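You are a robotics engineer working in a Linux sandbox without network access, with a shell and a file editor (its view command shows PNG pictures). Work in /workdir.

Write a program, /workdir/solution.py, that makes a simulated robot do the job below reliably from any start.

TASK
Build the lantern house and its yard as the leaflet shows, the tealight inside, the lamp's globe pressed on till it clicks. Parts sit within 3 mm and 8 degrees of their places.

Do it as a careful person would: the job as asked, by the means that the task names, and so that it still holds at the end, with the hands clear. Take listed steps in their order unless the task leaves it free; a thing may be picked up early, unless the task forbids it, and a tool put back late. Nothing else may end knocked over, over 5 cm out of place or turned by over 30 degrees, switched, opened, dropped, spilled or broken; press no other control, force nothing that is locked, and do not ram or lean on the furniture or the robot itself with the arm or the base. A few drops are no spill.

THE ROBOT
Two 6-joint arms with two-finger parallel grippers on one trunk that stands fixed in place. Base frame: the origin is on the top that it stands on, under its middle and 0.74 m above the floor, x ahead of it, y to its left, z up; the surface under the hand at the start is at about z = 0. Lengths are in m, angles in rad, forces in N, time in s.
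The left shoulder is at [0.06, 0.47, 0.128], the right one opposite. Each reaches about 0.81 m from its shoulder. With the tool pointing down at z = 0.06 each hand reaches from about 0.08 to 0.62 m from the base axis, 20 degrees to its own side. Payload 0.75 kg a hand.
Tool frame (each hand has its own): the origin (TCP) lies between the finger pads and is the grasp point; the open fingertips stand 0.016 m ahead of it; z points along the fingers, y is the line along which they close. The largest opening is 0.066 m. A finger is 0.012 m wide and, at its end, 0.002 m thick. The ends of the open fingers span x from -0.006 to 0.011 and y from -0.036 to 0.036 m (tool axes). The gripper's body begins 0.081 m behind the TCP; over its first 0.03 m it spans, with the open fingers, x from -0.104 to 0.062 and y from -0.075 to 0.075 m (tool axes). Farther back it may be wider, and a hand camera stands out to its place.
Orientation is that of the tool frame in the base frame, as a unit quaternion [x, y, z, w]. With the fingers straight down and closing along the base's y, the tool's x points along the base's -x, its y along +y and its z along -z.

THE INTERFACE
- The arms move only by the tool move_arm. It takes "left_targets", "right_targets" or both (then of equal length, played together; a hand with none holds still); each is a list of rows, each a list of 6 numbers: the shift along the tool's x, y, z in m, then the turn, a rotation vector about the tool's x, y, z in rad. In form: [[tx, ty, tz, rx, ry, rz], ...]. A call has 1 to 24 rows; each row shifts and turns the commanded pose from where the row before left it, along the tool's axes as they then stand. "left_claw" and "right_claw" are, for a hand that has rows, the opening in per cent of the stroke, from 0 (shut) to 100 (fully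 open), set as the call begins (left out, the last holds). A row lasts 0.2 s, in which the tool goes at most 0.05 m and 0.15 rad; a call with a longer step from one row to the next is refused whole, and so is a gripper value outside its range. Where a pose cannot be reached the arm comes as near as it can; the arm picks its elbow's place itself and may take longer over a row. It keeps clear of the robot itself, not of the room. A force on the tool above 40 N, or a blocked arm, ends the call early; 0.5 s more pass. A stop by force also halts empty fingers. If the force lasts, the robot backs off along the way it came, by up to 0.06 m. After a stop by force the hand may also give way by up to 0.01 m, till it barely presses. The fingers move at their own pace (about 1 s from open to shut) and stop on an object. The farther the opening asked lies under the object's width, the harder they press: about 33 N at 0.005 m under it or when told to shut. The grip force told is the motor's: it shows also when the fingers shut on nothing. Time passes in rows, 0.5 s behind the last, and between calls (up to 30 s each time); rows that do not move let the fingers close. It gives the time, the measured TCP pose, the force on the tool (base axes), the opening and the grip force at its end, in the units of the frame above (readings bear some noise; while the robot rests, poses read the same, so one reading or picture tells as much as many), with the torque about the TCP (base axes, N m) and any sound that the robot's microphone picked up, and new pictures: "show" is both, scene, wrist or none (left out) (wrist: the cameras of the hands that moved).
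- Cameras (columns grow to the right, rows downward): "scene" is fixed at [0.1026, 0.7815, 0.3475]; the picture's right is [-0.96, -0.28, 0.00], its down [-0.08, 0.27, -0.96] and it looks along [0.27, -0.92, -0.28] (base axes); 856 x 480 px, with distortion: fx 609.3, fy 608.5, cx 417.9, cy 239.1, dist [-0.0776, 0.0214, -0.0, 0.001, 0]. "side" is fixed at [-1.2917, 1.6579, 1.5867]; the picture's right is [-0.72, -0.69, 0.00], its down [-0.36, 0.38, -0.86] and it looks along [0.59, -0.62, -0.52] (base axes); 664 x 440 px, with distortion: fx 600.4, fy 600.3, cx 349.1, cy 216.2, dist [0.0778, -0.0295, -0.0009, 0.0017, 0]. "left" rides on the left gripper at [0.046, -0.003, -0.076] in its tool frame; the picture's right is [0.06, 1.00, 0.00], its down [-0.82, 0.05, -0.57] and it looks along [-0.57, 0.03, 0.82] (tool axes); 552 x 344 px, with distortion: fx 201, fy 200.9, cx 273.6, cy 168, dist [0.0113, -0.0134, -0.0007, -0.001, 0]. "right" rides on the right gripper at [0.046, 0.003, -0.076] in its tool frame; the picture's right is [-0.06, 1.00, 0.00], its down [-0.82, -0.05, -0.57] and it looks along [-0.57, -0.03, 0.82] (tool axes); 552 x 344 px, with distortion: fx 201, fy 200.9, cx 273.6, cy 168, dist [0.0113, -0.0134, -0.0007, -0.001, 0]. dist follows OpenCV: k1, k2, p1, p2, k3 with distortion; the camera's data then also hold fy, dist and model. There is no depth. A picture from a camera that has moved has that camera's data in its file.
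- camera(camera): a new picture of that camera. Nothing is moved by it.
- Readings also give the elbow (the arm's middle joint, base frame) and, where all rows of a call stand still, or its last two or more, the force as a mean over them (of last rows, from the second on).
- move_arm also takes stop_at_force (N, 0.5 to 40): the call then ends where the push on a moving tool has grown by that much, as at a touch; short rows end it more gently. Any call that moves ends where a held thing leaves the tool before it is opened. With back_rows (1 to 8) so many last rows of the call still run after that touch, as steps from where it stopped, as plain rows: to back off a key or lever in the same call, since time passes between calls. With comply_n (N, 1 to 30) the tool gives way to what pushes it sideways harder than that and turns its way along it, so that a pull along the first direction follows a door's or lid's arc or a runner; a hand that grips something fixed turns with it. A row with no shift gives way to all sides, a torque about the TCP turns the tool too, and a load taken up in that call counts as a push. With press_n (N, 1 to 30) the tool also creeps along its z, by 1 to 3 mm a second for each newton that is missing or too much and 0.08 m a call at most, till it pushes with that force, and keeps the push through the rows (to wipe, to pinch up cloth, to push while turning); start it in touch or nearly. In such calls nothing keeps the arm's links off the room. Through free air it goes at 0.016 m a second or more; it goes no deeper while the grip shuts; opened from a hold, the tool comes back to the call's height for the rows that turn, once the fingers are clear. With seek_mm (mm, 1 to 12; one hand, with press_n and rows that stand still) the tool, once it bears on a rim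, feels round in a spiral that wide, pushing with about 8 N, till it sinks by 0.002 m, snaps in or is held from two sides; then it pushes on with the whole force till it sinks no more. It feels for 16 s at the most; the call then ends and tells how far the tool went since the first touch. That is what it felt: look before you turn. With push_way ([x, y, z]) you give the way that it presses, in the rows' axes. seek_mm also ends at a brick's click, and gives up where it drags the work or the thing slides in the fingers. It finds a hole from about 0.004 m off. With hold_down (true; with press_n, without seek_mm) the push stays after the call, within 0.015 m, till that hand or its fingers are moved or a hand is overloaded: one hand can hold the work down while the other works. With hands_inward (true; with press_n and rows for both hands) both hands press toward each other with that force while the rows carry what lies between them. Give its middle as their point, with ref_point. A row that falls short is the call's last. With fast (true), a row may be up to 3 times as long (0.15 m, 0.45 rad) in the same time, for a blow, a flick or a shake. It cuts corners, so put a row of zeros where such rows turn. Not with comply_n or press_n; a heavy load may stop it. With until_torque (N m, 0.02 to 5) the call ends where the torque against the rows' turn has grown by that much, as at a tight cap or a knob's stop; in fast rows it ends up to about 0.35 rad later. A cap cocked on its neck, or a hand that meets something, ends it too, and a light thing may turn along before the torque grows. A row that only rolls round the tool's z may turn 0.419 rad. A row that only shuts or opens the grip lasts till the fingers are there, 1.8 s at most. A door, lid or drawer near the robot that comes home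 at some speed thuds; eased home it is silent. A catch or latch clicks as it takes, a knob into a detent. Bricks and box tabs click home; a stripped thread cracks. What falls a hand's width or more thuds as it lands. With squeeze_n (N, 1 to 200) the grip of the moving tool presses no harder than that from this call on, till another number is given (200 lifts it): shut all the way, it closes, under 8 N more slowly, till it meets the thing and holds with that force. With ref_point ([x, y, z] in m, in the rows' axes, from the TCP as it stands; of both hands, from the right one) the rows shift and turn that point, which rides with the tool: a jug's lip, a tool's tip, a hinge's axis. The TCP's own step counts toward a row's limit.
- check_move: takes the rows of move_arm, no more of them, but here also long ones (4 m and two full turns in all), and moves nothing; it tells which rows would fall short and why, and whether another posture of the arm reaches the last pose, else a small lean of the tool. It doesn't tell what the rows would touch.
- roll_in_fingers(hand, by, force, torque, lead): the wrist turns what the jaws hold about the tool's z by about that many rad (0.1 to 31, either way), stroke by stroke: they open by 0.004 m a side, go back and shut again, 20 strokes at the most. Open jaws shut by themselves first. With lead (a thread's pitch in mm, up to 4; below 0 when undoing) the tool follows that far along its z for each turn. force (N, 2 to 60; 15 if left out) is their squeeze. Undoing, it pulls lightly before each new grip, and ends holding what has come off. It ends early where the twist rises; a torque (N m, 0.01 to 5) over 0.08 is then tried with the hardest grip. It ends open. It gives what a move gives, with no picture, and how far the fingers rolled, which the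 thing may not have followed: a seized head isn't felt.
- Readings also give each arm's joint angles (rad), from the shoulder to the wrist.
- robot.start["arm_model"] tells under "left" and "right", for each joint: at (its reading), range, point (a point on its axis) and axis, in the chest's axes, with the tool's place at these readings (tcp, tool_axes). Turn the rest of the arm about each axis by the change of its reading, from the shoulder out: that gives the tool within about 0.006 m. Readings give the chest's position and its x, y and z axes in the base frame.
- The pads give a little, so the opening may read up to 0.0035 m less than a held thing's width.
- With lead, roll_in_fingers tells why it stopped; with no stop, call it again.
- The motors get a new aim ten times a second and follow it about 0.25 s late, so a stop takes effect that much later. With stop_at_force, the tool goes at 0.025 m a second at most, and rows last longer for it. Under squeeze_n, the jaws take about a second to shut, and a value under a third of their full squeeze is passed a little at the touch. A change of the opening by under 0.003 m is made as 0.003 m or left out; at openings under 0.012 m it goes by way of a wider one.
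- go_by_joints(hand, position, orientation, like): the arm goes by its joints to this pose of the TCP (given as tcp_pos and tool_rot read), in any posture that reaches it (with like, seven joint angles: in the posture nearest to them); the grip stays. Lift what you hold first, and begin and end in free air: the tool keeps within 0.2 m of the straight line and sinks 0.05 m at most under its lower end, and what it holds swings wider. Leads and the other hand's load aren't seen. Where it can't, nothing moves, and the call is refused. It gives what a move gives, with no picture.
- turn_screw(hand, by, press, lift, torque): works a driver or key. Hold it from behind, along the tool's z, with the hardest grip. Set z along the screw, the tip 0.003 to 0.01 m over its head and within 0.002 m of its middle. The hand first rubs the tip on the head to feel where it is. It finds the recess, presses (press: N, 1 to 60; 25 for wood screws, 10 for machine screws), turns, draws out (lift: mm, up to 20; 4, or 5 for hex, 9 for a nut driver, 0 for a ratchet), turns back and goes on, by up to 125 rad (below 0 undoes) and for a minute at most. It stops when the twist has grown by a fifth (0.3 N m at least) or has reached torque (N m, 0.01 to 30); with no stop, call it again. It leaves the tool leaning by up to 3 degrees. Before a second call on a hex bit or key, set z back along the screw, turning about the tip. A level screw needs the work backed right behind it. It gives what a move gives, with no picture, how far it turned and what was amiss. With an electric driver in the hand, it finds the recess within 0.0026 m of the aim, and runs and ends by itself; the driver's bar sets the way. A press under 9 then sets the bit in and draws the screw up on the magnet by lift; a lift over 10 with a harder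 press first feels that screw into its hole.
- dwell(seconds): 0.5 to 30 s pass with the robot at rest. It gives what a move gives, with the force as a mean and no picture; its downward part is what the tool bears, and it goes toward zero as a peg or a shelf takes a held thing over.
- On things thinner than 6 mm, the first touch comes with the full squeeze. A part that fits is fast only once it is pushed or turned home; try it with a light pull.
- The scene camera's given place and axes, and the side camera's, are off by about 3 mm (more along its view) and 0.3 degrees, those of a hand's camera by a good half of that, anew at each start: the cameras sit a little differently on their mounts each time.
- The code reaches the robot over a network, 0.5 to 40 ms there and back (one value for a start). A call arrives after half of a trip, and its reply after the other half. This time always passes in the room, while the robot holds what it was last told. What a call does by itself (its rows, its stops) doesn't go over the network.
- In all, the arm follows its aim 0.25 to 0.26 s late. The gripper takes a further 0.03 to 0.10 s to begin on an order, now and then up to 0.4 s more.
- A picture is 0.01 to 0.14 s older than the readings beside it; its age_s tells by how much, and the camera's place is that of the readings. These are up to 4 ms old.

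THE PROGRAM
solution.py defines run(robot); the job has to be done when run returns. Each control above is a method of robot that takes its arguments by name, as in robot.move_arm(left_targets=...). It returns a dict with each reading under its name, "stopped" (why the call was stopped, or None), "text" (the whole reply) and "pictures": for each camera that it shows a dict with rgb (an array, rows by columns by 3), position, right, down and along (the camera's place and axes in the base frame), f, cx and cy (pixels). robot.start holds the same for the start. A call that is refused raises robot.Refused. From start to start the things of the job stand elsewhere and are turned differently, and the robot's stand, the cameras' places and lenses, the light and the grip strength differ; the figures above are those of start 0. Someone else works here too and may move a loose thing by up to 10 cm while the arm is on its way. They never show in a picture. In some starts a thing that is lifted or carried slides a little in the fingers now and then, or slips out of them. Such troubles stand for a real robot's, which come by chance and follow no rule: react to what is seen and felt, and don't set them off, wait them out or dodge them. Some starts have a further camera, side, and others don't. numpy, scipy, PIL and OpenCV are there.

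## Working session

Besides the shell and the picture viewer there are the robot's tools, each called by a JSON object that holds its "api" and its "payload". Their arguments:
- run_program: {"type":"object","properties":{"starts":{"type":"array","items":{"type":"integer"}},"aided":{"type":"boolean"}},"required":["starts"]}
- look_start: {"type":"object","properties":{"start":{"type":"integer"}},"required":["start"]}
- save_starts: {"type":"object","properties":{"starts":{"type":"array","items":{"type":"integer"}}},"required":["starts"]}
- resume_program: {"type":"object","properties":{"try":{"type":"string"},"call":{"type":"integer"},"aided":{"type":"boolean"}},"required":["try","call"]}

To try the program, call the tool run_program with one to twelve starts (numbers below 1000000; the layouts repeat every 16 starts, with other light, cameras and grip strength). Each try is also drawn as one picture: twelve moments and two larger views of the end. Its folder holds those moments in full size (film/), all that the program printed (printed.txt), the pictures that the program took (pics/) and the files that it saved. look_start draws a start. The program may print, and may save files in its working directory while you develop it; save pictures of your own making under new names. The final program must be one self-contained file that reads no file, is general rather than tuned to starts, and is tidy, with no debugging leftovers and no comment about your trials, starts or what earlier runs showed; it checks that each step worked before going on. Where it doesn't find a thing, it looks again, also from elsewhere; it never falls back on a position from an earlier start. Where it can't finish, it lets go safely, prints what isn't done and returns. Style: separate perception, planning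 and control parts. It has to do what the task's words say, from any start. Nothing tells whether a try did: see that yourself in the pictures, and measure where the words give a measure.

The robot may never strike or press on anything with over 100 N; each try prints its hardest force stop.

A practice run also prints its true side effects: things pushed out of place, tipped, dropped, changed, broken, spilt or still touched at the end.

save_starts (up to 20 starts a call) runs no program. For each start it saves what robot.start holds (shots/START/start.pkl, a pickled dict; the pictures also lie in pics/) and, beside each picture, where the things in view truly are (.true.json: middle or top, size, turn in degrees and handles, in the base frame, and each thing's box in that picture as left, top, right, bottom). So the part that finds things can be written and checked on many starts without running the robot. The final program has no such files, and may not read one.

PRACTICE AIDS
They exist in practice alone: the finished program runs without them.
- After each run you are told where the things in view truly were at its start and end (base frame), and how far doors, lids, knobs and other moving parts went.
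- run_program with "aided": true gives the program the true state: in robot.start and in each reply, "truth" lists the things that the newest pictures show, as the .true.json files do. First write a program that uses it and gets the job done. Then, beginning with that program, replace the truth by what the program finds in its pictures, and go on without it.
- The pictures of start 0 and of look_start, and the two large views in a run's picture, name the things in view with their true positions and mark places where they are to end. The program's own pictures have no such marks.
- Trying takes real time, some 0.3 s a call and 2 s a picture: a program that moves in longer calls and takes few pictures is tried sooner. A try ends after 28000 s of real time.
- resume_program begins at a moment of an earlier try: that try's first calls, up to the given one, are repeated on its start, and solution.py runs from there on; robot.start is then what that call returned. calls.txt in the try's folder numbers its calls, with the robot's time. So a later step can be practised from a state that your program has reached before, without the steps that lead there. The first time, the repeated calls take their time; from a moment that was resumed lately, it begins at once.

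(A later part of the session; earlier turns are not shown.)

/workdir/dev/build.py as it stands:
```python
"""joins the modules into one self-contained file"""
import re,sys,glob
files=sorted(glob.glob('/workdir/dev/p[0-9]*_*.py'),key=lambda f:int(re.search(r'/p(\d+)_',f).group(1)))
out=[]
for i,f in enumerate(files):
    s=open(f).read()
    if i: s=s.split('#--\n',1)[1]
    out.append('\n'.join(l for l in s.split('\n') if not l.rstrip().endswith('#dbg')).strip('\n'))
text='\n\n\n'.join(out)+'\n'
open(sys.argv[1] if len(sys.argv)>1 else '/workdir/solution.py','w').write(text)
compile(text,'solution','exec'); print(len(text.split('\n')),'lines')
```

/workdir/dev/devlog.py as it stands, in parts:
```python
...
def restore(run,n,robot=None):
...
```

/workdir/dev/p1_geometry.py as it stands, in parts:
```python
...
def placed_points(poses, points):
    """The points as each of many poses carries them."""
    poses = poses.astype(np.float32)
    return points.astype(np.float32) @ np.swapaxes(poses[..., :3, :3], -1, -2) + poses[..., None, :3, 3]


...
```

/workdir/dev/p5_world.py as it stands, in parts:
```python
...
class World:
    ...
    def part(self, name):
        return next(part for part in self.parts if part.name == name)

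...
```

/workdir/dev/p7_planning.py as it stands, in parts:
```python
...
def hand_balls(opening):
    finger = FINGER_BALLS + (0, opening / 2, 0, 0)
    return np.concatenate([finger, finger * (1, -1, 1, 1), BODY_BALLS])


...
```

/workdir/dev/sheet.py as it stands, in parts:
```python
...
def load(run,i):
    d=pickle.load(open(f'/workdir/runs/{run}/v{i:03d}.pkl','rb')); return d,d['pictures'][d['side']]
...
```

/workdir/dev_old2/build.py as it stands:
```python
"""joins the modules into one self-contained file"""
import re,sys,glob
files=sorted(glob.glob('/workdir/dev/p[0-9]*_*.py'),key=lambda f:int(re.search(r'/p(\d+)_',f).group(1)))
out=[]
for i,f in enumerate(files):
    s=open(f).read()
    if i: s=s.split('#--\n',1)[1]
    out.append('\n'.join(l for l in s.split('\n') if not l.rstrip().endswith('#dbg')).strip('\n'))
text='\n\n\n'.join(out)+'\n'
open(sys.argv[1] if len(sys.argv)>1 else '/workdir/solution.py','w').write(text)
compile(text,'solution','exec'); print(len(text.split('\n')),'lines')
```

```bash
cd /workdir; cat dev/devlog.py dev/stub.py dev/ed.py nt.sh dev/ends.py; cat dev/t11.py dev/t20.py dev/x_sync.py; ls runs; nproc; free -g
```

```text
import pickle,time,os,numpy as np
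class Logged:
    """records every call and reply"""
    def __init__(s,robot):
        s.robot,s.start,s.Refused=robot,robot.start,robot.Refused; s.n=0; s.f=open('log.pkl','wb'); s.t0=time.time(); s.dump('start',{},robot.start); STATE['robot']=s
    def dump(s,name,kw,r): pickle.dump((name,kw,r if name=='start' or r is None else {k:v for k,v in r.items() if k!='pictures'},time.time()-s.t0),s.f); s.f.flush()
    def mark(s,tag,**kw): s.dump('mark',dict(tag=tag,**kw),None)
    def __getattr__(s,name):
        if name.startswith('__'): raise AttributeError(name)
        def call(**kw):
            r=getattr(s.robot,name)(**kw); s.n+=1; s.last=r; s.dump(name,kw,r); return r
        return call
def read_log(run):
    f=open(f'/workdir/runs/{run}/log.pkl','rb')
    while True:
        try: yield pickle.load(f)
        except EOFError: return
def extra(r): return [l for l in r['text'].split('\n') if l and not l.startswith(('t:','left_','right_','chest','left joints','right joints','stops so far'))]
def vec(v): return np.round(np.r_[v[:3],np.degrees(v[3:])],2).tolist()
STATE=dict(n=0,t0=time.time(),robot=None)
np.set_printoptions(suppress=True,precision=2,linewidth=200)
def note(*a):
    if a:
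        r=STATE['robot']
        with open('notes.txt','a') as f: print('[%d]'%(r.n if r else 0),*[('%.2f'%x if isinstance(x,float) else x) for x in a],file=f)
def keep(view,w,side):
    pic=view.picture; import copy; p=copy.copy(pic); p.rgb=pic.rgb.astype(np.uint8); p.light=None
    pickle.dump((p,view.frame,{q.name:q.pose for q in w.parts},{k:(h.tool,h.opening) for k,h in w.hands.items()},side),open('w%03d.pkl'%STATE['n'],'wb'))
    note('view',STATE['n'],side,'m %.2f n %d'%(view.match,view.count),vec(view.moved)); STATE['n']+=1
def _singles():
    import p5_world
    return {k:v for k,v in vars(p5_world).items() if isinstance(v,p5_world.Kind)}
def checkpoint(b,tag):
    S={id(v):k for k,v in _singles().items()}; r=STATE['robot']; S[id(r)]='robot'
    class P(pickle.Pickler):
        def persistent_id(s,o): return S.get(id(o))
    b.planner.rooms={}; rep={s:a.reply for s,a in b.crew.arms.items()}
    for a in b.crew.arms.values(): a.reply={k:v for k,v in a.reply.items() if k!='pictures'}
    with open('c%04d.pkl'%r.n,'wb') as f: P(f).dump(b)
    note('=====',tag,'%.0fs'%(time.time()-r.t0))
def restore(run,n,robot=None):
    S=_singles(); S['robot']=robot
    class U(pickle.Unpickler):
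        def persistent_load(s,k): return S[k]
    if robot is not None: robot.n=n
    b=U(open('/workdir/runs/%s/c%04d.pkl'%(run,n),'rb')).load()
    import p11_job as J
    p=J.Planner(b.world); b.planner.ground=p.ground; b.planner.rooms={}
    b.handler=J.Handler(b.world,b.planner,b.crew,b.scout)
    for q in b.world.parts:
        if not hasattr(q,'doubted_at'):
            q.doubted_at=None; q.measured=q.measured or q.placed
        q.wanted=next(r.wanted for r in J.leaflet() if r.name==q.name)
    return b
"""stub.py 'run:n:from:to' ... writes a solution.py that resumes from these checkpoints (chosen by the hands' pose)"""
import sys
open('/workdir/solution.py','w').write('''import sys; sys.path.insert(0,'/workdir/dev')
from p11_job import *
CASES=%r
def run(robot):
    robot=Logged(robot)
    for run,n,a,z in CASES:
        b=restore(run,int(n),robot)
        if all(np.abs(read_pose(robot.start,s)-b.world.hands[s].reading).max()<0.6 for s in SIDES): break
    else: raise SystemExit('no case')
    exec(open('/workdir/dev/hook.py').read())
    b.work_through(b.world.parts[int(a):int(z)])
    if int(z)>=18:
        b.persist(2,b.scout.inspect); print('missing',[p.name for p in b.world.parts if not b.done(p)])
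''' % [a.split(':') for a in sys.argv[1:]])
def rep(f,a,b,n=1):
    s=open(f).read()
    assert s.count(a)>=1,(f,a[:60])
    assert n==0 or s.count(a)==n,(f,a[:60],s.count(a))
    open(f,'w').write(s.replace(a,b))
#!/bin/bash
# nt.sh run from to [pattern to drop]
awk -v a=${2:-0} -v b=${3:-99999} '{n=substr($1,2,length($1)-2)+0; if(n>=a&&n<=b) print}' /workdir/runs/$1*/notes.txt | sed 's/np.float64//g; s/array//g; s/ sd \[.*//; s/\(\.[0-9][0-9]\)[0-9]\+/\1/g; s/  */ /g' | grep -vE "${4:-zzzz}" | cut -c1-200
"""ends.py RUN: crops of the last two views of each start of a run"""
from vw import *
import sys,glob,os
ims=[]
for d in sorted(glob.glob('../runs/%s_start*'%sys.argv[1])):
    run=d.split('/')[-1]; n=len(glob.glob(d+'/w*.pkl'))
    for i in (n-2,n-1):
        pic,fr,poses,hands,tag=wv(run,i)
        c=apply(fr,np.array([[-5,0,70.]])); u,v=pic.pixels(c[:,:2]/c[:,2:])[0].astype(int)
        im=overlay(pic,{},[],1,(0,0,pic.width,pic.height)); im=cv2.copyMakeBorder(im,200,200,200,200,cv2.BORDER_CONSTANT)
        ims.append(label(cv2.resize(im[v+200-95:v+200+95,u+200-125:u+200+125],None,fx=1.4,fy=1.4,interpolation=cv2.INTER_CUBIC),run[-7:]))
sheet(ims,4,'../v/a.png')
from p11_job import *
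from devlog import *
from vw import wv, full_scene
import p5_world; p5_world.note=print
def mk(run,i):
    pic,fr,poses,hands,tag=wv(run,i)
    return View(pic,fr,{k:(s,inverse(fr)@p) for k,(s,p) in full_scene(fr,poses,hands).items()})
if __name__=='__main__':
  b=restore('016_start0',36); part=b.world.parts[0]
  for ids in ((0,),(0,1)):
    h=part.in_hand; b.scout.refit_held(part,[mk('016_start0',i) for i in ids]); part.in_hand=h
from vw import *
import sys
run=sys.argv[1]; a,b=map(int,sys.argv[2:4])
n=0; cmd={}
for name,kw,r,t in read_log(run):
    if name=='start':
        cmd={s:read_pose(r,s) for s in SIDES}; continue
    if name=='mark': continue
    n+=1
    for s in SIDES:
        for row in kw.get(s+'_targets',[]): cmd[s]=cmd[s]@from_vector(np.array(row)*(1000,1000,1000,1,1,1))
    s=[s for s in SIDES if s+'_targets' in kw][0]
    if a<=n<=b:
        print(n,s,len(kw[s+'_targets']),vec(to_vector(inverse(cmd[s])@read_pose(r,s))),np.round(r[s+'_joint angles'],2),read_pose(r,s)[:3,3].round(),extra(r))
    if r['stopped'] or 'as far as' in r['text']: cmd[s]=read_pose(r,s)
import sys; sys.path.insert(0,'/workdir/dev')
from p11_job import *
def run(robot):
    b=Builder(Logged(robot)); R=b.crew.arms['right']; L=b.crew.arms['left']; ch=R.hand.chain
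    def off(tag):
        for k in range(2):
            for a in (R,L):
                a.follow([PARKED[a.side]+0.15]); a.follow([PARKED[a.side]])
        print(tag,[vec(to_vector(inverse(a.commanded)@a.hand.reading)) for a in (R,L)])
    off('first'); off('again')
    def short():
        R.follow([np.array([1.2,0,2.0,0,1.5,1.6]),np.array([1.2,0.1,2.2,0,1.6,1.6])])
        try: R.follow([np.array([1.2,0.05,2.45,0,1.6,1.6])],15)
        except Trouble as e: print(e,extra(R.reply))
    for mode in ('reading','back','reading'):
        short()
        r=R.reply; before=R.hand.reading; t=before if mode=='reading' else before@shift(z=-10)
        try:
            r=robot.go_by_joints(hand='right',position=(t[:3,3]/1000).tolist(),orientation=Rotation.from_matrix(t[:3,:3]).as_quat().tolist(),like=r['right_joint angles'])
            print(extra(r),r['stopped'],r['t']-R.reply['t'],vec(to_vector(inverse(t)@read_pose(r,'right')))); b.world.read(r); R.restart()
            if mode=='back': R.commanded=t
        except robot.Refused as e: print('REFUSED',e)
        R.follow([np.array([1.2,0,2.0,0,1.5,1.6])]); off(mode)
    # go_by_joints at the parked place, where the arm sags
    for a in (R,L):
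        r=a.reply if a is R else r; t=a.hand.reading
        r=robot.go_by_joints(hand=a.side,position=(t[:3,3]/1000).tolist(),orientation=Rotation.from_matrix(t[:3,:3]).as_quat().tolist(),like=L.reply[a.side+'_joint angles'])
        print(a.side,extra(r),vec(to_vector(inverse(t)@read_pose(r,a.side)))); b.world.read(r); a.restart(); a.commanded=t
    off('parked')
002_start0
003_start0
004_start0
005_start8
006_start8
007_start0
007_start1
008_start0
008_start1
009_start0
009_start1
009_start2
009_start4
010_start0
010_start2
010_start7
010_start8
011_start16
011_start17
011_start19
011_start24
011_start27
011_start30
012_start18
013_start0
014_start0
015_start0
016_start0
017_start0
018_start0
019_start0
020_start0
021_start33
021_start35
021_start36
021_start38
021_start40
021_start42
021_start43
021_start46
022_start40
023_start40
024_start46
025_start48
025_start49
025_start51
025_start52
025_start54
025_start56
025_start58
025_start59
025_start62
025_start63
026_start64
026_start67
026_start68
026_start70
026_start72
026_start74
026_start75
026_start78
027_start0
028_start0
2
               total        used        free      shared  buff/cache   available
Mem:               3           0           3           0           0           3
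Swap:              0           0           0
```

```bash
cd /workdir; python3 dev/build.py && grep -n "note(\|devlog\|dbg\|checkpoint\|keep(" solution.py; cp solution.py fallback1.py; cp -r dev dev_old3; cat dev/x_check.py | head -60; cat dev/hook.py
```

```text
2468 lines
import sys; sys.path.insert(0,'/workdir/dev')
from p11_job import *
import pickle
def run(robot):
    st=robot.start; ch=Chain(st,'right'); rng=np.random.default_rng(1); here=read_pose(st,'right'); out=[]
    print(ch.limits, ch.shoulder, ch.upper, ch.forearm, ch.hand)
    def rows(ts,frm):
        ts=[frm,*ts]; return [(to_vector(inverse(a)@b)/(1000,1000,1000,1,1,1)).tolist() for a,b in zip(ts,ts[1:])]
    q0=ch.solve(here)
    while len(out)<420:
        a=rng.uniform(0.2,1.9); rad=np.array([np.cos(a),np.sin(a),0])
        z=unit(-Z-rad*rng.uniform(-0.2,1.6)+np.cross(Z,rad)*rng.normal()*0.4)
        x=unit(np.cross(z,rng.normal(size=3))); R=np.c_[x,np.cross(z,x),z]
        h=rng.uniform(12,60) if rng.random()<0.7 else rng.uniform(60,200)
        ts=np.array([pose(ch.shoulder*(1,1,0)+rad*r+h*Z,R) for r in np.linspace(230,59,20)])
        q=ch.solve(ts); room=np.minimum(q-ch.limits[:,0],ch.limits[:,1]-q).min(1)
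        if room[:12].min()<0.03 or q[:,4].min()<0.25: continue
        via=ch.forward(np.linspace(q0,q[0],5)[1:-1])
        try: r=robot.check_move(right_targets=rows([*via,*ts],here)); t=r['text']
        except robot.Refused as e: t='REFUSED '+str(e)
        out.append((ts,q,t))
        if len(out)<6: print(t, r.keys())
    pickle.dump(out,open('chk.pkl','wb'))
    # resync by go_by_joints after a shortfall
    ts,q,t=next(o for o in out if 'body' in o[2] and o[0][0,2,3]>90 and o[0][0,2,2]<-0.9)
    path=ch.forward(np.linspace(q0,q[0],24)[1:]); robot.move_arm(right_targets=rows(path,here))
    r=robot.move_arm(right_targets=rows(ts,path[-1])); print(r['text'])
    for k in range(2):
        now=read_pose(r,'right')
        try:
            r=robot.go_by_joints(hand='right',position=r['right_tcp_pos'],orientation=r['right_tool_rot'],like=r['right_joint angles']); print(r['text'])
            print(vec(to_vector(inverse(now)@read_pose(r,'right'))))
        except robot.Refused as e: print('REFUSED',e)
    r=robot.move_arm(right_targets=rows(ts[5::-1],now)); print(vec(to_vector(inverse(ts[0])@read_pose(r,'right'))))
    r=robot.move_arm(right_targets=rows([*path[::-1],here],ts[0])); print(vec(to_vector(inverse(here)@read_pose(r,'right'))))
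```

{"api": "run_program", "payload": {"starts": [81]}}

```text
start 81: the program ran to its end; ended at 1896 s after 801 calls; force stops 0; side effects: none; picture: runs/029_start81/film.png
truly, at the start (base frame, m): battery tealight middle [0.225, -0.2, 0.027], turned -103.0 degrees; door wall middle [0.264, 0.286, 0.041], turned -90.0 degrees; two window wall middle [0.332, 0.286, 0.041], turned -90.0 degrees; short wall middle [0.4, 0.286, 0.041], turned -90.0 degrees; short wall middle [0.468, 0.286, 0.041], turned -90.0 degrees; picket fence middle [0.264, 0.176, 0.031], turned -90.0 degrees; picket fence middle [0.332, 0.176, 0.031], turned -90.0 degrees; picket fence middle [0.4, 0.176, 0.031], turned -90.0 degrees; tabbed fir half middle [0.334, -0.249, 0.052], turned -90.0 degrees; pointed fir half middle [0.334, -0.354, 0.049], turned -90.0 degrees; tabbed fir half middle [0.402, -0.249, 0.052], turned -90.0 degrees; pointed fir half middle [0.402, -0.354, 0.049], turned -90.0 degrees; tabbed fir half middle [0.47, -0.249, 0.052], turned -90.0 degrees; pointed fir half middle [0.47, -0.354, 0.049], turned -90.0 degrees; lamp post middle [0.254, -0.294, 0.052], turned -90.0 degrees; snowy roof middle [0.175, 0.017, 0.039], turned 160.0 degrees
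truly, at the end (base frame, m): battery tealight middle [0.454, -0.033, 0.043], turned -123.0 degrees; door wall middle [0.422, -0.033, 0.057], turned 90.0 degrees; two window wall middle [0.486, -0.033, 0.057], turned 90.0 degrees; short wall middle [0.454, -0.073, 0.057], turned -180.0 degrees; short wall middle [0.454, 0.006, 0.057], turned 0.0 degrees; picket fence middle [0.352, 0.059, 0.035], turned -90.0 degrees; picket fence middle [0.352, 0.001, 0.035], turned 90.0 degrees; picket fence middle [0.397, 0.083, 0.035], turned 0.0 degrees; tabbed fir half middle [0.466, 0.062, 0.056], turned -90.0 degrees; pointed fir half middle [0.467, 0.061, 0.065], turned -1.0 degrees; tabbed fir half middle [0.467, -0.128, 0.056], turned 90.0 degrees; pointed fir half middle [0.467, -0.128, 0.065], turned 0.0 degrees; tabbed fir half middle [0.382, -0.128, 0.056], turned -90.0 degrees; pointed fir half middle [0.382, -0.128, 0.065], turned 180.0 degrees; lamp post middle [0.364, -0.065, 0.056], turned -31.0 degrees; snowy roof middle [0.455, -0.033, 0.115], turned -90.0 degrees
Setback: the tealight has slid too far in the fingers.
Setback: the tealight has slid too far in the fingers.
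Setback: the tealight has slid too far in the fingers.
The lantern house and its yard are built.
```

```bash
cd /workdir/dev; python3 - <<'E'
from p11_job import *
import pickle
d=pickle.load(open('chk2.pkl','rb')); print(type(d),[np.shape(x) for x in d])
b=restore('026_start75',462); ch=b.world.hands['right'].chain; print(ch.shoulder,ch.limits,ch.upper,ch.forearm,ch.hand)
o=pickle.load(open('../runs/027_start0/chk.pkl','rb')); 
for x in o[:3]: print(x[2][:700]); print()
g=b.world.part('globe'); print(g.place, b.world.trunk, b.world.hands['right'].calibration.base)
E
```

```text
<class 'tuple'> [(377, 4, 4), (5025, 4, 4)]
[  60.29 -470.18  128.  ] [[-3.05  3.05]
 [-1.82  1.22]
 [ 0.03  3.11]
 [-3.05  3.05]
 [-1.83  2.2 ]
 [-3.05  3.05]] [ 59.55  -0.   300.07] 299.9890574645433 199.70860143464597
right hand would fall short: row 23 (row 23: the arm would meet the robot's body; short by 0.011 m and 0.0 rad; no clear posture reaches the last pose from here)

right hand would fall short: row 12, 13, 14, 15, 16, 17, 18, 19, 20, 21, 22, 23 (row 12: the arm would meet the robot's body; short by 0.009 m and 0.0 rad; no clear posture reaches the last pose from here)

right hand would fall short: row 17, 18, 19, 20, 21, 22, 23 (row 17: the arm would meet the robot's body; short by 0.005 m and 0.0 rad; no clear posture reaches the last pose from here)

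[[   0.93   -0.37   -0.   -295.16]
 [   0.37    0.93   -0.   -372.6 ]
 [   0.     -0.      1.      8.37]
 [   0.      0.      0.      1.  ]] [[   1.      0.      0.   -373.55]
 [  -0.      1.      0.    -16.28]
 [   0.      0.      1.      0.  ]
 [   0.      0.      0.      1.  ]] [[   1.      0.      0.   -366.32]
 [  -0.      1.     -0.    -16.53]
 [  -0.      0.      1.     -0.35]
 [   0.      0.      0.      1.  ]]
```

```bash
cd /workdir/dev; cat > t24.py <<'E'
from p11_job import *
import pickle
from scipy.optimize import least_squares
B,F=pickle.load(open('chk2.pkl','rb')); S=np.array([60.29,-470.18,0])
def cyl(p,R,H):
    a=np.hypot(p[...,0]-S[0],p[...,1]-S[1])-R; b=p[...,2]-H
    return np.hypot(np.maximum(a,0),np.maximum(b,0))+np.minimum(np.maximum(a,b),0)
def gap(T,x,op):
    balls=hand_balls(op); p=placed_points(T,balls[:,:3]).astype(float)
    return (np.minimum(cyl(p,x[0],x[1]),cyl(p,x[2],x[3]))-balls[:,3]).min(1)-x[4]
for op in (0,20,40,66):
  for x0 in ([90,60,60,170,10],[100,20,60,170,10]):
    r=least_squares(lambda x:gap(B,x,op),x0,loss='soft_l1',f_scale=2,diff_step=1e-2); g=gap(B,r.x,op)
    print(op,r.x.round(1),g.std().round(1),np.percentile(g,[1,10,50,90,99]).round(1),(gap(F,r.x,op)<-3).mean())
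# free points
def gap2(T,x):
    P=x[5:].reshape(-1,4); P=np.r_[P,P*(1,-1,1,1)]; p=placed_points(T,P[:,:3]).astype(float)
    return (np.minimum(cyl(p,x[0],x[1]),cyl(p,x[2],x[3]))-P[:,3]).min(1)
x0=np.r_[90,60,60,170,0, 8,35,16,15, -2,35,16,15, 20,55,-45,15,-20,55,-45,15, 28,74,-85,15,-28,74,-85,15, 62,15,-90,15,-105,24,-100,15]
r=least_squares(lambda x:np.r_[gap2(B,x),0.03*(x-x0)],x0,loss='soft_l1',f_scale=2,diff_step=None,x_scale=5,jac=lambda x:np.array([(np.r_[gap2(B,x+d),0.03*(x+d-x0)]-np.r_[gap2(B,x-d),0.03*(x-d-x0)])/0.6 for d in 0.3*np.eye(len(x))]).T)
g=gap2(B,r.x); print(r.x[:5],r.x[5:].reshape(-1,4).round(0),g.std(),np.percentile(g,[1,10,50,90,99]).round(1),(gap2(F,r.x)<-3).mean())
E
python3 t24.py
```

```text
0 [166.3 120.5  93.7 210.6 -42.7] 9.8 [-25.1 -14.3   0.   10.   16. ] 0.04895522388059702
0 [192.8 147.1 119.9 242.  -69.2] 9.8 [-25.  -14.4   0.1  10.   15.9] 0.051940298507462686
20 [ 444.4  218.3  330.7  317.4 -217.8] 12.2 [-23.5 -12.9   0.1  13.1  42.4] 0.09930348258706467
20 [161.2 120.6  89.5 211.3 -43. ] 8.1 [-21.3 -11.4   0.    8.6  14.1] 0.04039800995024875
40 [125.2  93.3  55.6 171.5 -11.9] 6.8 [-18.2  -9.2   0.2   7.   15.8] 0.030845771144278607
40 [151.6 116.4  82.8 197.  -38.4] 6.7 [-18.1  -8.8   0.    7.4  15.1] 0.029253731343283584
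66 [ 96.7  79.8  21.3 176.6  12.2] 5.9 [-17.7  -8.5   0.3   5.9   9.3] 0.028258706467661692
66 [88.6 77.3 87.5  5.4 20.5] 9.1 [-16.8  -8.7   0.2   6.2  34.9] 0.027860696517412936
[117.43 102.42  50.11 171.82   0.  ] [[   5.   35.   12.   -3.]
 [   0.   37.  -28.   14.]
 [  26.   55.  -52.   -3.]
 [ -28.   57.  -43.   -6.]
 [  13.   67. -125.   33.]
 [ -21.   65.  -91.    1.]
 [  48.   28.  -86.    3.]
 [ -88.  -19.  -91.    1.]] 5.110323482856624 [-12.7  -6.7  -0.    5.3   9.3] 0.02507462686567164
```

```bash
cd /workdir; ./nt.sh 026_start72 525 9999 'view|miss|fit |darkness|lower' | head -120; grep -h "survey globe\|find globe\|plan globe" runs/02[15-6]*/notes.txt | sed 's/np.float64//g; s/array//g; s/\(\.[0-9][0-9]\)[0-9]\+/\1/g; s/  */ /g' | grep "find" | cut -c1-120 | head -50
```

```text
[525] RESULT lamp post [0.2 0. 0.07]
[525] ===== globe 1404s
[530] find globe ((1.61), 0.86, 139, ([-249.72, -314.48, 8.84]), ([-0.44, -0.33, -0.84]))
[530] plan globe right 14.75 direct inf [ 0. -0. 2.3] [ 0. -0. 1.]
[531] right hand out of reach, approached as far as the arm can: row 5 (row 5: the arm would meet the robot's body; short by 0.00 m and 0.10 rad)
[531] TROUBLE the right arm was stopped: None 
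[531] ===== trouble 1427s
[531] plan globe right 14.77 direct inf [ 0. -0. 2.3] [ 0. -0. 1.]
[538] closed globe 19.50 21
[543] hole False 1.00 0.23
[547] hole False 0.93 3.80
[559] TROUBLE the hole of the globe was not seen 
[559] ===== trouble 1512s
[564] find globe ((2.53), 0.93, 159, ([-213.19, -43.49, 18.4 ]), ([-0.26, -0.47, -0.84]))
[564] plan globe right 7.86 direct 7.86 [-1.57 1.57 0.6 ] [-0.68 0.68 0.26]
[580] closed globe 19.20 21
[584] hole True 0.93 0.87
[601] wiggled [-2.99 1.07 4.09]
[603] wiggled [-3.45 0.41 4.26]
[605] set globe 3 [1.75, -2.97, 8.38, 0.86, 0.66, -0.0]
[618] wiggled [-3.37 1.01 3.8 ]
[620] wiggled [-3.02 0.5 3.95]
[622] set globe 3 [1.59, -2.68, 8.08, 0.1, -0.46, -0.0]
[635] wiggled [-3.13 0.09 4.09]
[637] wiggled [-3.05 1.15 3.63]
[639] set globe 3 [1.41, -2.59, 7.75, -0.01, -0.74, 0.0]
[642] TROUBLE the globe did not go in 
[642] ===== trouble 1717s
[648] hole True 0.88 0.81
[665] wiggled [-3.04 0.58 3.65]
[667] wiggled [-3.12 -0.05 3.64]
[669] set globe 3 [1.44, -2.95, 8.3, 0.37, 0.26, -0.0]
[682] wiggled [-3.15 -0.18 4.2 ]
[684] wiggled [-3.6 0.02 4.27]
[686] set globe 3 [2.54, -2.73, 8.37, -0.32, -1.12, 0.0]
[699] wiggled [-4.95 0.7 3.86]
[701] wiggled [-5.29 0.9 3.74]
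[703] set globe 3 [2.89, -4.59, 8.1, 0.53, -0.52, 0.0]
[706] TROUBLE the globe did not go in 
[706] ===== trouble 1919s
[713] hole False 0.85 0.18
[718] hole True 0.90 0.80
[735] wiggled [-5.15 1.19 3.89]
[737] wiggled [-4.94 0.58 3.87]
[739] set globe 3 [2.43, -3.87, 8.07, 0.23, -0.56, 0.0]
[752] wiggled [-5.28 0.97 3.42]
[754] wiggled [-5.74 1.36 3.62]
[756] set globe 3 [2.73, -5.22, 8.07, 0.29, -0.98, 0.0]
[769] wiggled [-6.87 1.45 3.59]
[771] wiggled [-6.85 1.39 3.58]
[773] set globe 3 [3.37, -5.92, 7.54, -0.98, -2.27, 0.0]
[776] TROUBLE the globe did not go in 
[776] ===== trouble 2200s
[777] stopped in row 8 (right hand): the force on the tool passed its limit at 40 N (the readings are from after the stop); the commanded pose is now the measured one
[777] TROUBLE the right arm was stopped: stopped in row 8 (right hand): the force on the tool passed its limit at 40 N (the readings are from after the stop); the commanded pose is now the measured on
[777] ===== trouble 2205s
[787] ===== roof 2228s
[792] find roof ((2.44), 0.85, 358, ([-172.36, 76.69, 42.01]), ([-0., -0., 1.]))
[792] plan roof left 1.83 direct 1.83 [ 0. 0. 45.7] [ 0.61 0. -0.79]
[809] closed roof 13.00 13
[827] wiggled [ 2.52 1.12 10.48]
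[829] wiggled [1.29 0. 8.87]
[831] set roof 0 [-0.73, 0.48, 10.74, -0.12, -1.82, 0.67]
[845] wiggled [ 4.11 -0.85 8.74]
[847] wiggled [ 1.28 -0.08 7.23]
[849] set roof 0 [0.66, 1.15, 10.5, 0.52, -1.81, -0.2]
[863] wiggled [1.71 0.37 4.68]
[865] wiggled [-0.05 0.59 5.7 ]
[867] set roof 0 [0.0, 0.02, 8.6, 0.65, -1.89, 0.28]
[881] wiggled [ 2.12 -0.34 9.92]
[883] wiggled [-0.13 1.02 5.13]
[885] set roof 0 [-1.72, 0.07, 7.7, 0.74, -1.64, 0.02]
[899] wiggled [3.77 0.15 5.31]
[901] wiggled [ 0.63 0.23 -0.08]
[904] set roof 0 [0.68, 0.69, 0.73, -0.06, -1.26, -0.12]
[908] RESULT roof [0.74 0.16 0.28]
[908] ===== chimney 2609s
[913] find chimney ((2.16), 0.87, 168, ([-296.48, 37.63, 13.51]), ([-0., -0., 1.]))
[913] plan chimney right 2.00 direct 2.00 [ 0. 0. 13.] [-0.18 -0.18 -0.97]
[925] closed chimney 15.50 16
[937] wiggled [ 0.02 -0.09 -0.7 ]
[941] set chimney 0 [0.04, 1.03, 1.35, 0.1, 0.07, -0.0]
[945] RESULT chimney [1.02 1.2 0.43]
[951] ===== globe 2799s
[956] find globe ((3.01), 0.96, 82, ([-181.11, -120.8 , 19.33]), ([-0.83, 0.2 , 0.53]))
[956] plan globe right 2.53 direct 2.53 [-1.73 -1. -1.15] [-0.75 -0.43 -0.5 ]
[964] closed globe 18.70 21
[968] hole False 0.50 1.61
[974] hole False 0.77 0.81
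[979] hole False 0.82 0.03
[984] hole True 0.91 65.88
[984] TROUBLE no place to put the globe down 
[984] ===== trouble 2992s
[990] hole False 1.00 0.41
[995] hole False 0.62 0.51
[1002] TROUBLE the hole of the globe was not seen 
[1002] ===== trouble 3110s
[1007] find globe ((3.95), 0.95, 118, ([-207.79, -30.06, 19.59]), ([-0.03, -0.05, 1. ]))
[1007] plan globe right 2.27 direct 2.27 [ 0. 0. -2.3] [ 0. 0. -1.]
[1014] closed globe 19.00 21
[1019] hole False 0.63 0.66
[1026] hole True 1.00 66.07
[1043] set globe 3 [-0.31, -0.1, 2.43, -0.1, 0.67, 0.0]
[1047] RESULT globe [0.35 1.32 0.02]
[1055] heard: snap
[1055] press 6 [ 2. 0.3 -2.74]
[1060] RESULT globe [0.1 0.21 0.05]
[532] find globe ((3.25), 0.66, 76, ([-202.89, -330.24, 18.91]), ([0.04, 0.02, 1. ]))
[721] find globe None
[724] find globe None
[726] find globe None
[729] find globe None
[731] find globe None
[734] find globe None
[736] find globe None
[738] find globe None
[740] find globe ((2.44), 0.66, 28, ([-139.97, -27.61, 18.5 ]), ([-0.01, -0.06, 1. ]))
[744] find globe ((2.77), 0.61, 69, ([-140.72, -29.72, 19.89]), ([-0. , 0.07, 1. ]))
[501] find globe None
[503] find globe None
[506] find globe None
[508] find globe None
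[511] find globe None
[513] find globe None
[515] find globe None
[517] find globe None
[520] find globe None
[522] find globe None
[524] find globe None
[526] find globe None
[529] find globe None
[531] find globe None
[533] find globe None
[535] find globe None
[538] find globe None
[540] find globe None
[542] find globe None
[544] find globe None
[547] find globe None
[549] find globe None
[551] find globe None
[553] find globe None
[556] find globe None
[558] find globe None
[560] find globe None
[562] find globe None
[565] find globe None
[567] find globe None
[569] find globe None
[571] find globe None
[590] find globe ((1.03), 0.45, 53, ([-279.71, -273.25, 9.91]), ([-0.02, -0.01, 1. ]))
[550] find globe None
[552] find globe ((1.39), 1.0, 22, ([-296.53, -372.03, 9.5 ]), ([ 0.04, -0.03, 1. ]))
[556] find globe None
[558] find globe ((1.16), 1.0, 21, ([-296.46, -371.54, 9.8 ]), ([-0.09, 0.07, 0.99]))
[562] find globe None
[564] find globe ((1.55), 1.0, 19, ([-296.44, -371.63, 9.48]), ([0.04, 0.08, 1. ]))
```

```bash
cd /workdir; for d in runs/02[156]*; do echo "$d $(grep -h 'find globe (' $d/notes.txt | head -1 | sed 's/np.float64//g; s/array//g; s/\(\.[0-9][0-9]\)[0-9]\+/\1/g; s/  */ /g' | cut -c1-110) | $(grep -h 'plan globe' $d/notes.txt | head -1| cut -c1-90)"; done; ls shots | head -30; ./nt.sh 026_start72 540 600 'fit |miss'
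```

```text
runs/021_start33  | 
runs/021_start35 [532] find globe ((3.25), 0.66, 76, ([-202.89, -330.24, 18.91]), ([0.04, 0.02, 1. ])) | [532] plan globe right 2.69 direct 2.69 [0. 0. 0.] [-0.   -0.5  -0.87]
runs/021_start36  | 
runs/021_start38  | 
runs/021_start40  | 
runs/021_start42 [590] find globe ((1.03), 0.45, 53, ([-279.71, -273.25, 9.91]), ([-0.02, -0.01, 1. ])) | [590] plan globe right 2.67 direct 2.67 [0. 0. 0.] [ 0.25 -0.43 -0.87]
runs/021_start43 [552] find globe ((1.39), 1.0, 22, ([-296.53, -372.03, 9.5 ]), ([ 0.04, -0.03, 1. ])) | [568] plan globe left inf direct inf [0. 0. 0.] [ 0.  0. -1.]
runs/021_start46 [648] find globe ((1.61), 0.46, 42, ([-209.07, -348.58, 18.75]), ([0.03, 0.05, 1. ])) | [648] plan globe right 2.86 direct 2.86 [ 0.  0. -0.] [-0.25 -0.07 -0.97]
runs/025_start48  | 
runs/025_start49  | 
runs/025_start51  | 
runs/025_start52  | 
runs/025_start54  | 
runs/025_start56  | 
runs/025_start58  | 
runs/025_start59  | 
runs/025_start62  | 
runs/025_start63  | 
runs/026_start64 [491] find globe ((2.96), 0.77, 103, ([-143.87, -378.79, 17.85]), ([-0.91, 0.09, 0.41])) | [491] plan globe right 5.61 direct 5.61 [ 1.   -1.72 -1.15] [ 0.43 -0.75 -0.5 ]
runs/026_start67 [522] find globe ((4.08), 0.93, 112, ([-203.19, -329.86, 18.59]), ([-0. , 0.04, 1. ])) | [522] plan globe right 4.50 direct 4.50 [ 0.81 -0.81 -1.99] [ 0.35 -0.35 -0.87]
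runs/026_start68 [497] find globe ((3.41), 0.95, 117, ([-198.76, -336.91, 18.99]), ([ 0.02, -0.04, 1. ])) | [497] plan globe right 4.61 direct 4.61 [-0.81 -0.81 -1.99] [-0.35 -0.35 -0.87]
runs/026_start70 [609] find globe ((0.88), 0.64, 16, ([-184.44, -423.26, 9.5 ]), ([-0.02, 0.01, 1. ])) | [613] plan globe right 4.62 direct 4.62 [-0.   -0.6  -2.22] [-0.   -0.26 -0.97]
runs/026_start72 [530] find globe ((1.61), 0.86, 139, ([-249.72, -314.48, 8.84]), ([-0.44, -0.33, -0.84])) | [530] plan globe right 14.75 direct inf [ 0.  -0.   2.3] [ 0. -0.  1.]
runs/026_start74 [520] find globe ((1.34), 0.89, 114, ([-281.09, -273.54, 8.8 ]), ([-0.78, -0.28, 0.55])) | [520] plan globe right 5.12 direct 5.12 [ 1.   -1.73 -1.15] [ 0.43 -0.75 -0.5 ]
runs/026_start75 [467] find globe ((1.16), 0.98, 129, ([-296.33, -372.57, 9.39]), ([ 0.01, -0.01, 1. ])) | [467] plan globe right 8.10 direct 8.10 [0. 0. 0.] [-0.13 -0.48 -0.87]
runs/026_start78 [529] find globe ((3.12), 0.91, 113, ([-208.69, -348.91, 18.39]), ([0., 0., 1.])) | [529] plan globe right 4.62 direct 4.62 [-0.15  0.58 -2.22] [-0.07  0.25 -0.97]
0
1
10
11
12
13
14
15
2
3
4
5
6
7
8
9
[543] view 124 left m 0.90 n 253 [-0.01, -0.01, 132.0, 0.0, 0.0, 0.08]
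[543] darkness 0.00 0.00
[543] hole False 1.00 0.23
[547] view 125 left m 0.87 n 233 [0.07, -0.07, 117.0, 0.0, 0.0, 0.02]
[547] darkness 0.00 0.00
[547] hole False 0.93 3.80
[559] TROUBLE the hole of the globe was not seen 
[559] ===== trouble 1512s
[562] view 126 right m 0.91 n 222 [0.02, -0.09, 103.0, 0.0, 0.0, -0.04]
[564] view 127 right m 1.00 n 52 [0.0, 0.0, 0.0, 0.0, 0.0, 0.0]
[564] darkness 29.11 29.13
[564] darkness 22.45 22.62
[564] find globe ((2.53), 0.93, 159, ([-213.19, -43.49, 18.4 ]), ([-0.26, -0.47, -0.84]))
[564] plan globe right 7.86 direct 7.86 [-1.57 1.57 0.6 ] [-0.68 0.68 0.26]
[566] view 128 right m 0.74 n 198 [-0.08, -0.11, 50.0, 0.0, 0.0, 0.06]
[580] closed globe 19.20 21
[584] view 129 left m 0.97 n 173 [0.0, 0.0, 0.0, 0.0, 0.0, 0.0]
[584] darkness 15.98 15.98
[584] hole True 0.93 0.87
[589] view 130 right m 0.88 n 46 [-0.02, -0.02, 45.0, 0.0, 0.0, 0.02]
[591] view 131 left m 0.81 n 265 [0.08, -0.04, 185.0, 0.0, 0.0, 0.01]
[600] lower 101.42 [-2.12 1.37 4.19]
```

```bash
cd /workdir; grep -H "TROUBLE" runs/02[156]*/notes.txt | sed 's/runs.//; s/.notes.txt//' | cut -c1-110 | grep -v "^025\|Trace" ; grep -h TROUBLE runs/025*/notes.txt | cut -c1-80
```

```text
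021_start33:[200] TROUBLE the wall 4 is not where it was
021_start33:[218] TROUBLE the wall 4 was not found
021_start33:[236] TROUBLE the wall 4 was not found
021_start33:[254] TROUBLE the wall 4 was not found
021_start33:[371] TROUBLE the tabbed fir half 1 is not where it was
021_start35:[295] TROUBLE out of the left arm's reach
021_start35:[301] TROUBLE out of the left arm's reach
021_start35:[306] TROUBLE out of the left arm's reach
021_start35:[312] TROUBLE out of the left arm's reach
021_start35:[636] TROUBLE the globe did not go in
021_start35:[687] TROUBLE the globe was not seen in the fingers
021_start35:[717] TROUBLE the right arm was stopped: stopped in row 10 (right hand): the held thing left the t
021_start35:[756] TROUBLE the lamp post is not where it was
021_start36:[125] TROUBLE the wall 3 is not where it was
021_start36:[143] TROUBLE the wall 3 was not found
021_start36:[169] TROUBLE the wall 3 was not found
021_start36:[203] TROUBLE the wall 3 was not found
021_start36:[299] TROUBLE out of the right arm's reach
021_start36:[299] TROUBLE out of the right arm's reach
021_start36:[299] TROUBLE out of the right arm's reach
021_start36:[299] TROUBLE out of the right arm's reach
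021_start36:[299] TROUBLE out of the right arm's reach
021_start36:[299] TROUBLE out of the right arm's reach
021_start36:[368] TROUBLE no view of the pointed fir half 1
021_start36:[372] TROUBLE no view of the pointed fir half 1
021_start36:[376] TROUBLE no view of the pointed fir half 1
021_start36:[380] TROUBLE no view of the pointed fir half 1
021_start36:[383] TROUBLE the right arm was stopped: None
021_start36:[386] TROUBLE the right arm was stopped: None
021_start36:[387] TROUBLE the right arm was stopped: stopped in row 6 (right hand): the force on the tool pass
021_start38:[517] TROUBLE the globe was not found
021_start38:[535] TROUBLE the globe was not found
021_start38:[553] TROUBLE the globe was not found
021_start38:[571] TROUBLE the globe was not found
021_start38:[641] TROUBLE the fingers missed the chimney
021_start38:[666] TROUBLE the chimney was not found
021_start38:[686] TROUBLE the chimney was not found
021_start38:[706] TROUBLE the chimney was not found
021_start40:[337] TROUBLE the tabbed fir half 1 is not where it was
021_start42:[24] TROUBLE the tealight is not where it was
021_start42:[112] TROUBLE the wall 2 is not where it was
021_start42:[133] TROUBLE the wall 2 was not found
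021_start42:[152] TROUBLE the wall 2 was not found
021_start42:[173] TROUBLE the wall 2 was not found
021_start43:[111] TROUBLE the wall 2 is not where it was
021_start43:[132] TROUBLE the wall 2 was not found
021_start43:[152] TROUBLE the wall 2 was not found
021_start43:[172] TROUBLE the wall 2 was not found
021_start43:[345] TROUBLE out of the left arm's reach
021_start43:[353] TROUBLE out of the left arm's reach
021_start43:[361] TROUBLE out of the left arm's reach
021_start43:[369] TROUBLE out of the left arm's reach
021_start43:[562] TROUBLE the globe was not found
021_start43:[568] TROUBLE no grip on the globe is in reach
021_start43:[578] TROUBLE no grip on the globe is in reach
021_start43:[588] TROUBLE no grip on the globe is in reach
021_start46:[41] TROUBLE the tealight was not found
021_start46:[748] TROUBLE the globe was not seen in the fingers
021_start46:[798] TROUBLE the globe was not seen in the fingers
021_start46:[820] TROUBLE the globe is not where it was
021_start46:[827] TROUBLE no grip on the globe is in reach
021_start46:[844] TROUBLE the right arm was stopped: stopped in row 4 (right hand): the held thing left the to
021_start46:[844] TROUBLE out of the right arm's reach
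021_start46:[844] TROUBLE out of the right arm's reach
021_start46:[844] TROUBLE out of the right arm's reach
021_start46:[844] TROUBLE out of the right arm's reach
021_start46:[844] TROUBLE out of the right arm's reach
026_start64:[493] TROUBLE the globe does not seem to be where it was 
026_start64:[560] TROUBLE the right arm was stopped: stopped in row 7 (right hand): the held thing left the to
026_start72:[36] TROUBLE the tealight has slid too far in the fingers 
026_start72:[53] TROUBLE no clear way for the right hand to take over the tealight 
026_start72:[531] TROUBLE the right arm was stopped: None 
026_start72:[559] TROUBLE the hole of the globe was not seen 
026_start72:[642] TROUBLE the globe did not go in 
026_start72:[706] TROUBLE the globe did not go in 
026_start72:[776] TROUBLE the globe did not go in 
026_start72:[777] TROUBLE the right arm was stopped: stopped in row 8 (right hand): the force on the tool pass
026_start72:[984] TROUBLE no place to put the globe down 
026_start72:[1002] TROUBLE the hole of the globe was not seen 
026_start75:[191] TROUBLE the wall 4 does not seem to be where it was 
026_start75:[283] TROUBLE no clear way for the left hand to take over the pointed fir half 1 
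026_start75:[285] TROUBLE no clear way for the left hand to take over the pointed fir half 1 
026_start75:[286] TROUBLE no clear way for the left hand to take over the pointed fir half 1 
026_start75:[287] TROUBLE no clear way for the left hand to take over the pointed fir half 1 
026_start75:[288] TROUBLE no clear way for the left hand to take over the pointed fir half 1 
026_start75:[471] TROUBLE the right arm was stopped: None 
026_start75:[474] TROUBLE the right arm was stopped: None 
026_start75:[482] TROUBLE the right arm was stopped: None 
026_start75:[485] TROUBLE the right arm was stopped: None 
026_start75:[489] TROUBLE no grip on the globe is in reach 
026_start75:[582] TROUBLE the pointed fir half 1 has slid too far in the fingers 
026_start75:[602] TROUBLE the tabbed fir half 1 does not seem to be where it was 
026_start75:[638] TROUBLE no grip on the globe is in reach 
026_start75:[639] TROUBLE the right arm was stopped: None 
026_start75:[640] TROUBLE the right arm was stopped: None 
026_start75:[643] TROUBLE the right arm was stopped: None 
026_start75:[646] TROUBLE the right arm was stopped: None 
026_start75:[656] TROUBLE no grip on the globe is in reach 
026_start75:[661] TROUBLE no grip on the globe is in reach 
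026_start75:[665] TROUBLE the right arm was stopped: None 
026_start75:[668] TROUBLE the right arm was stopped: None 
026_start75:[672] TROUBLE no grip on the globe is in reach 
```

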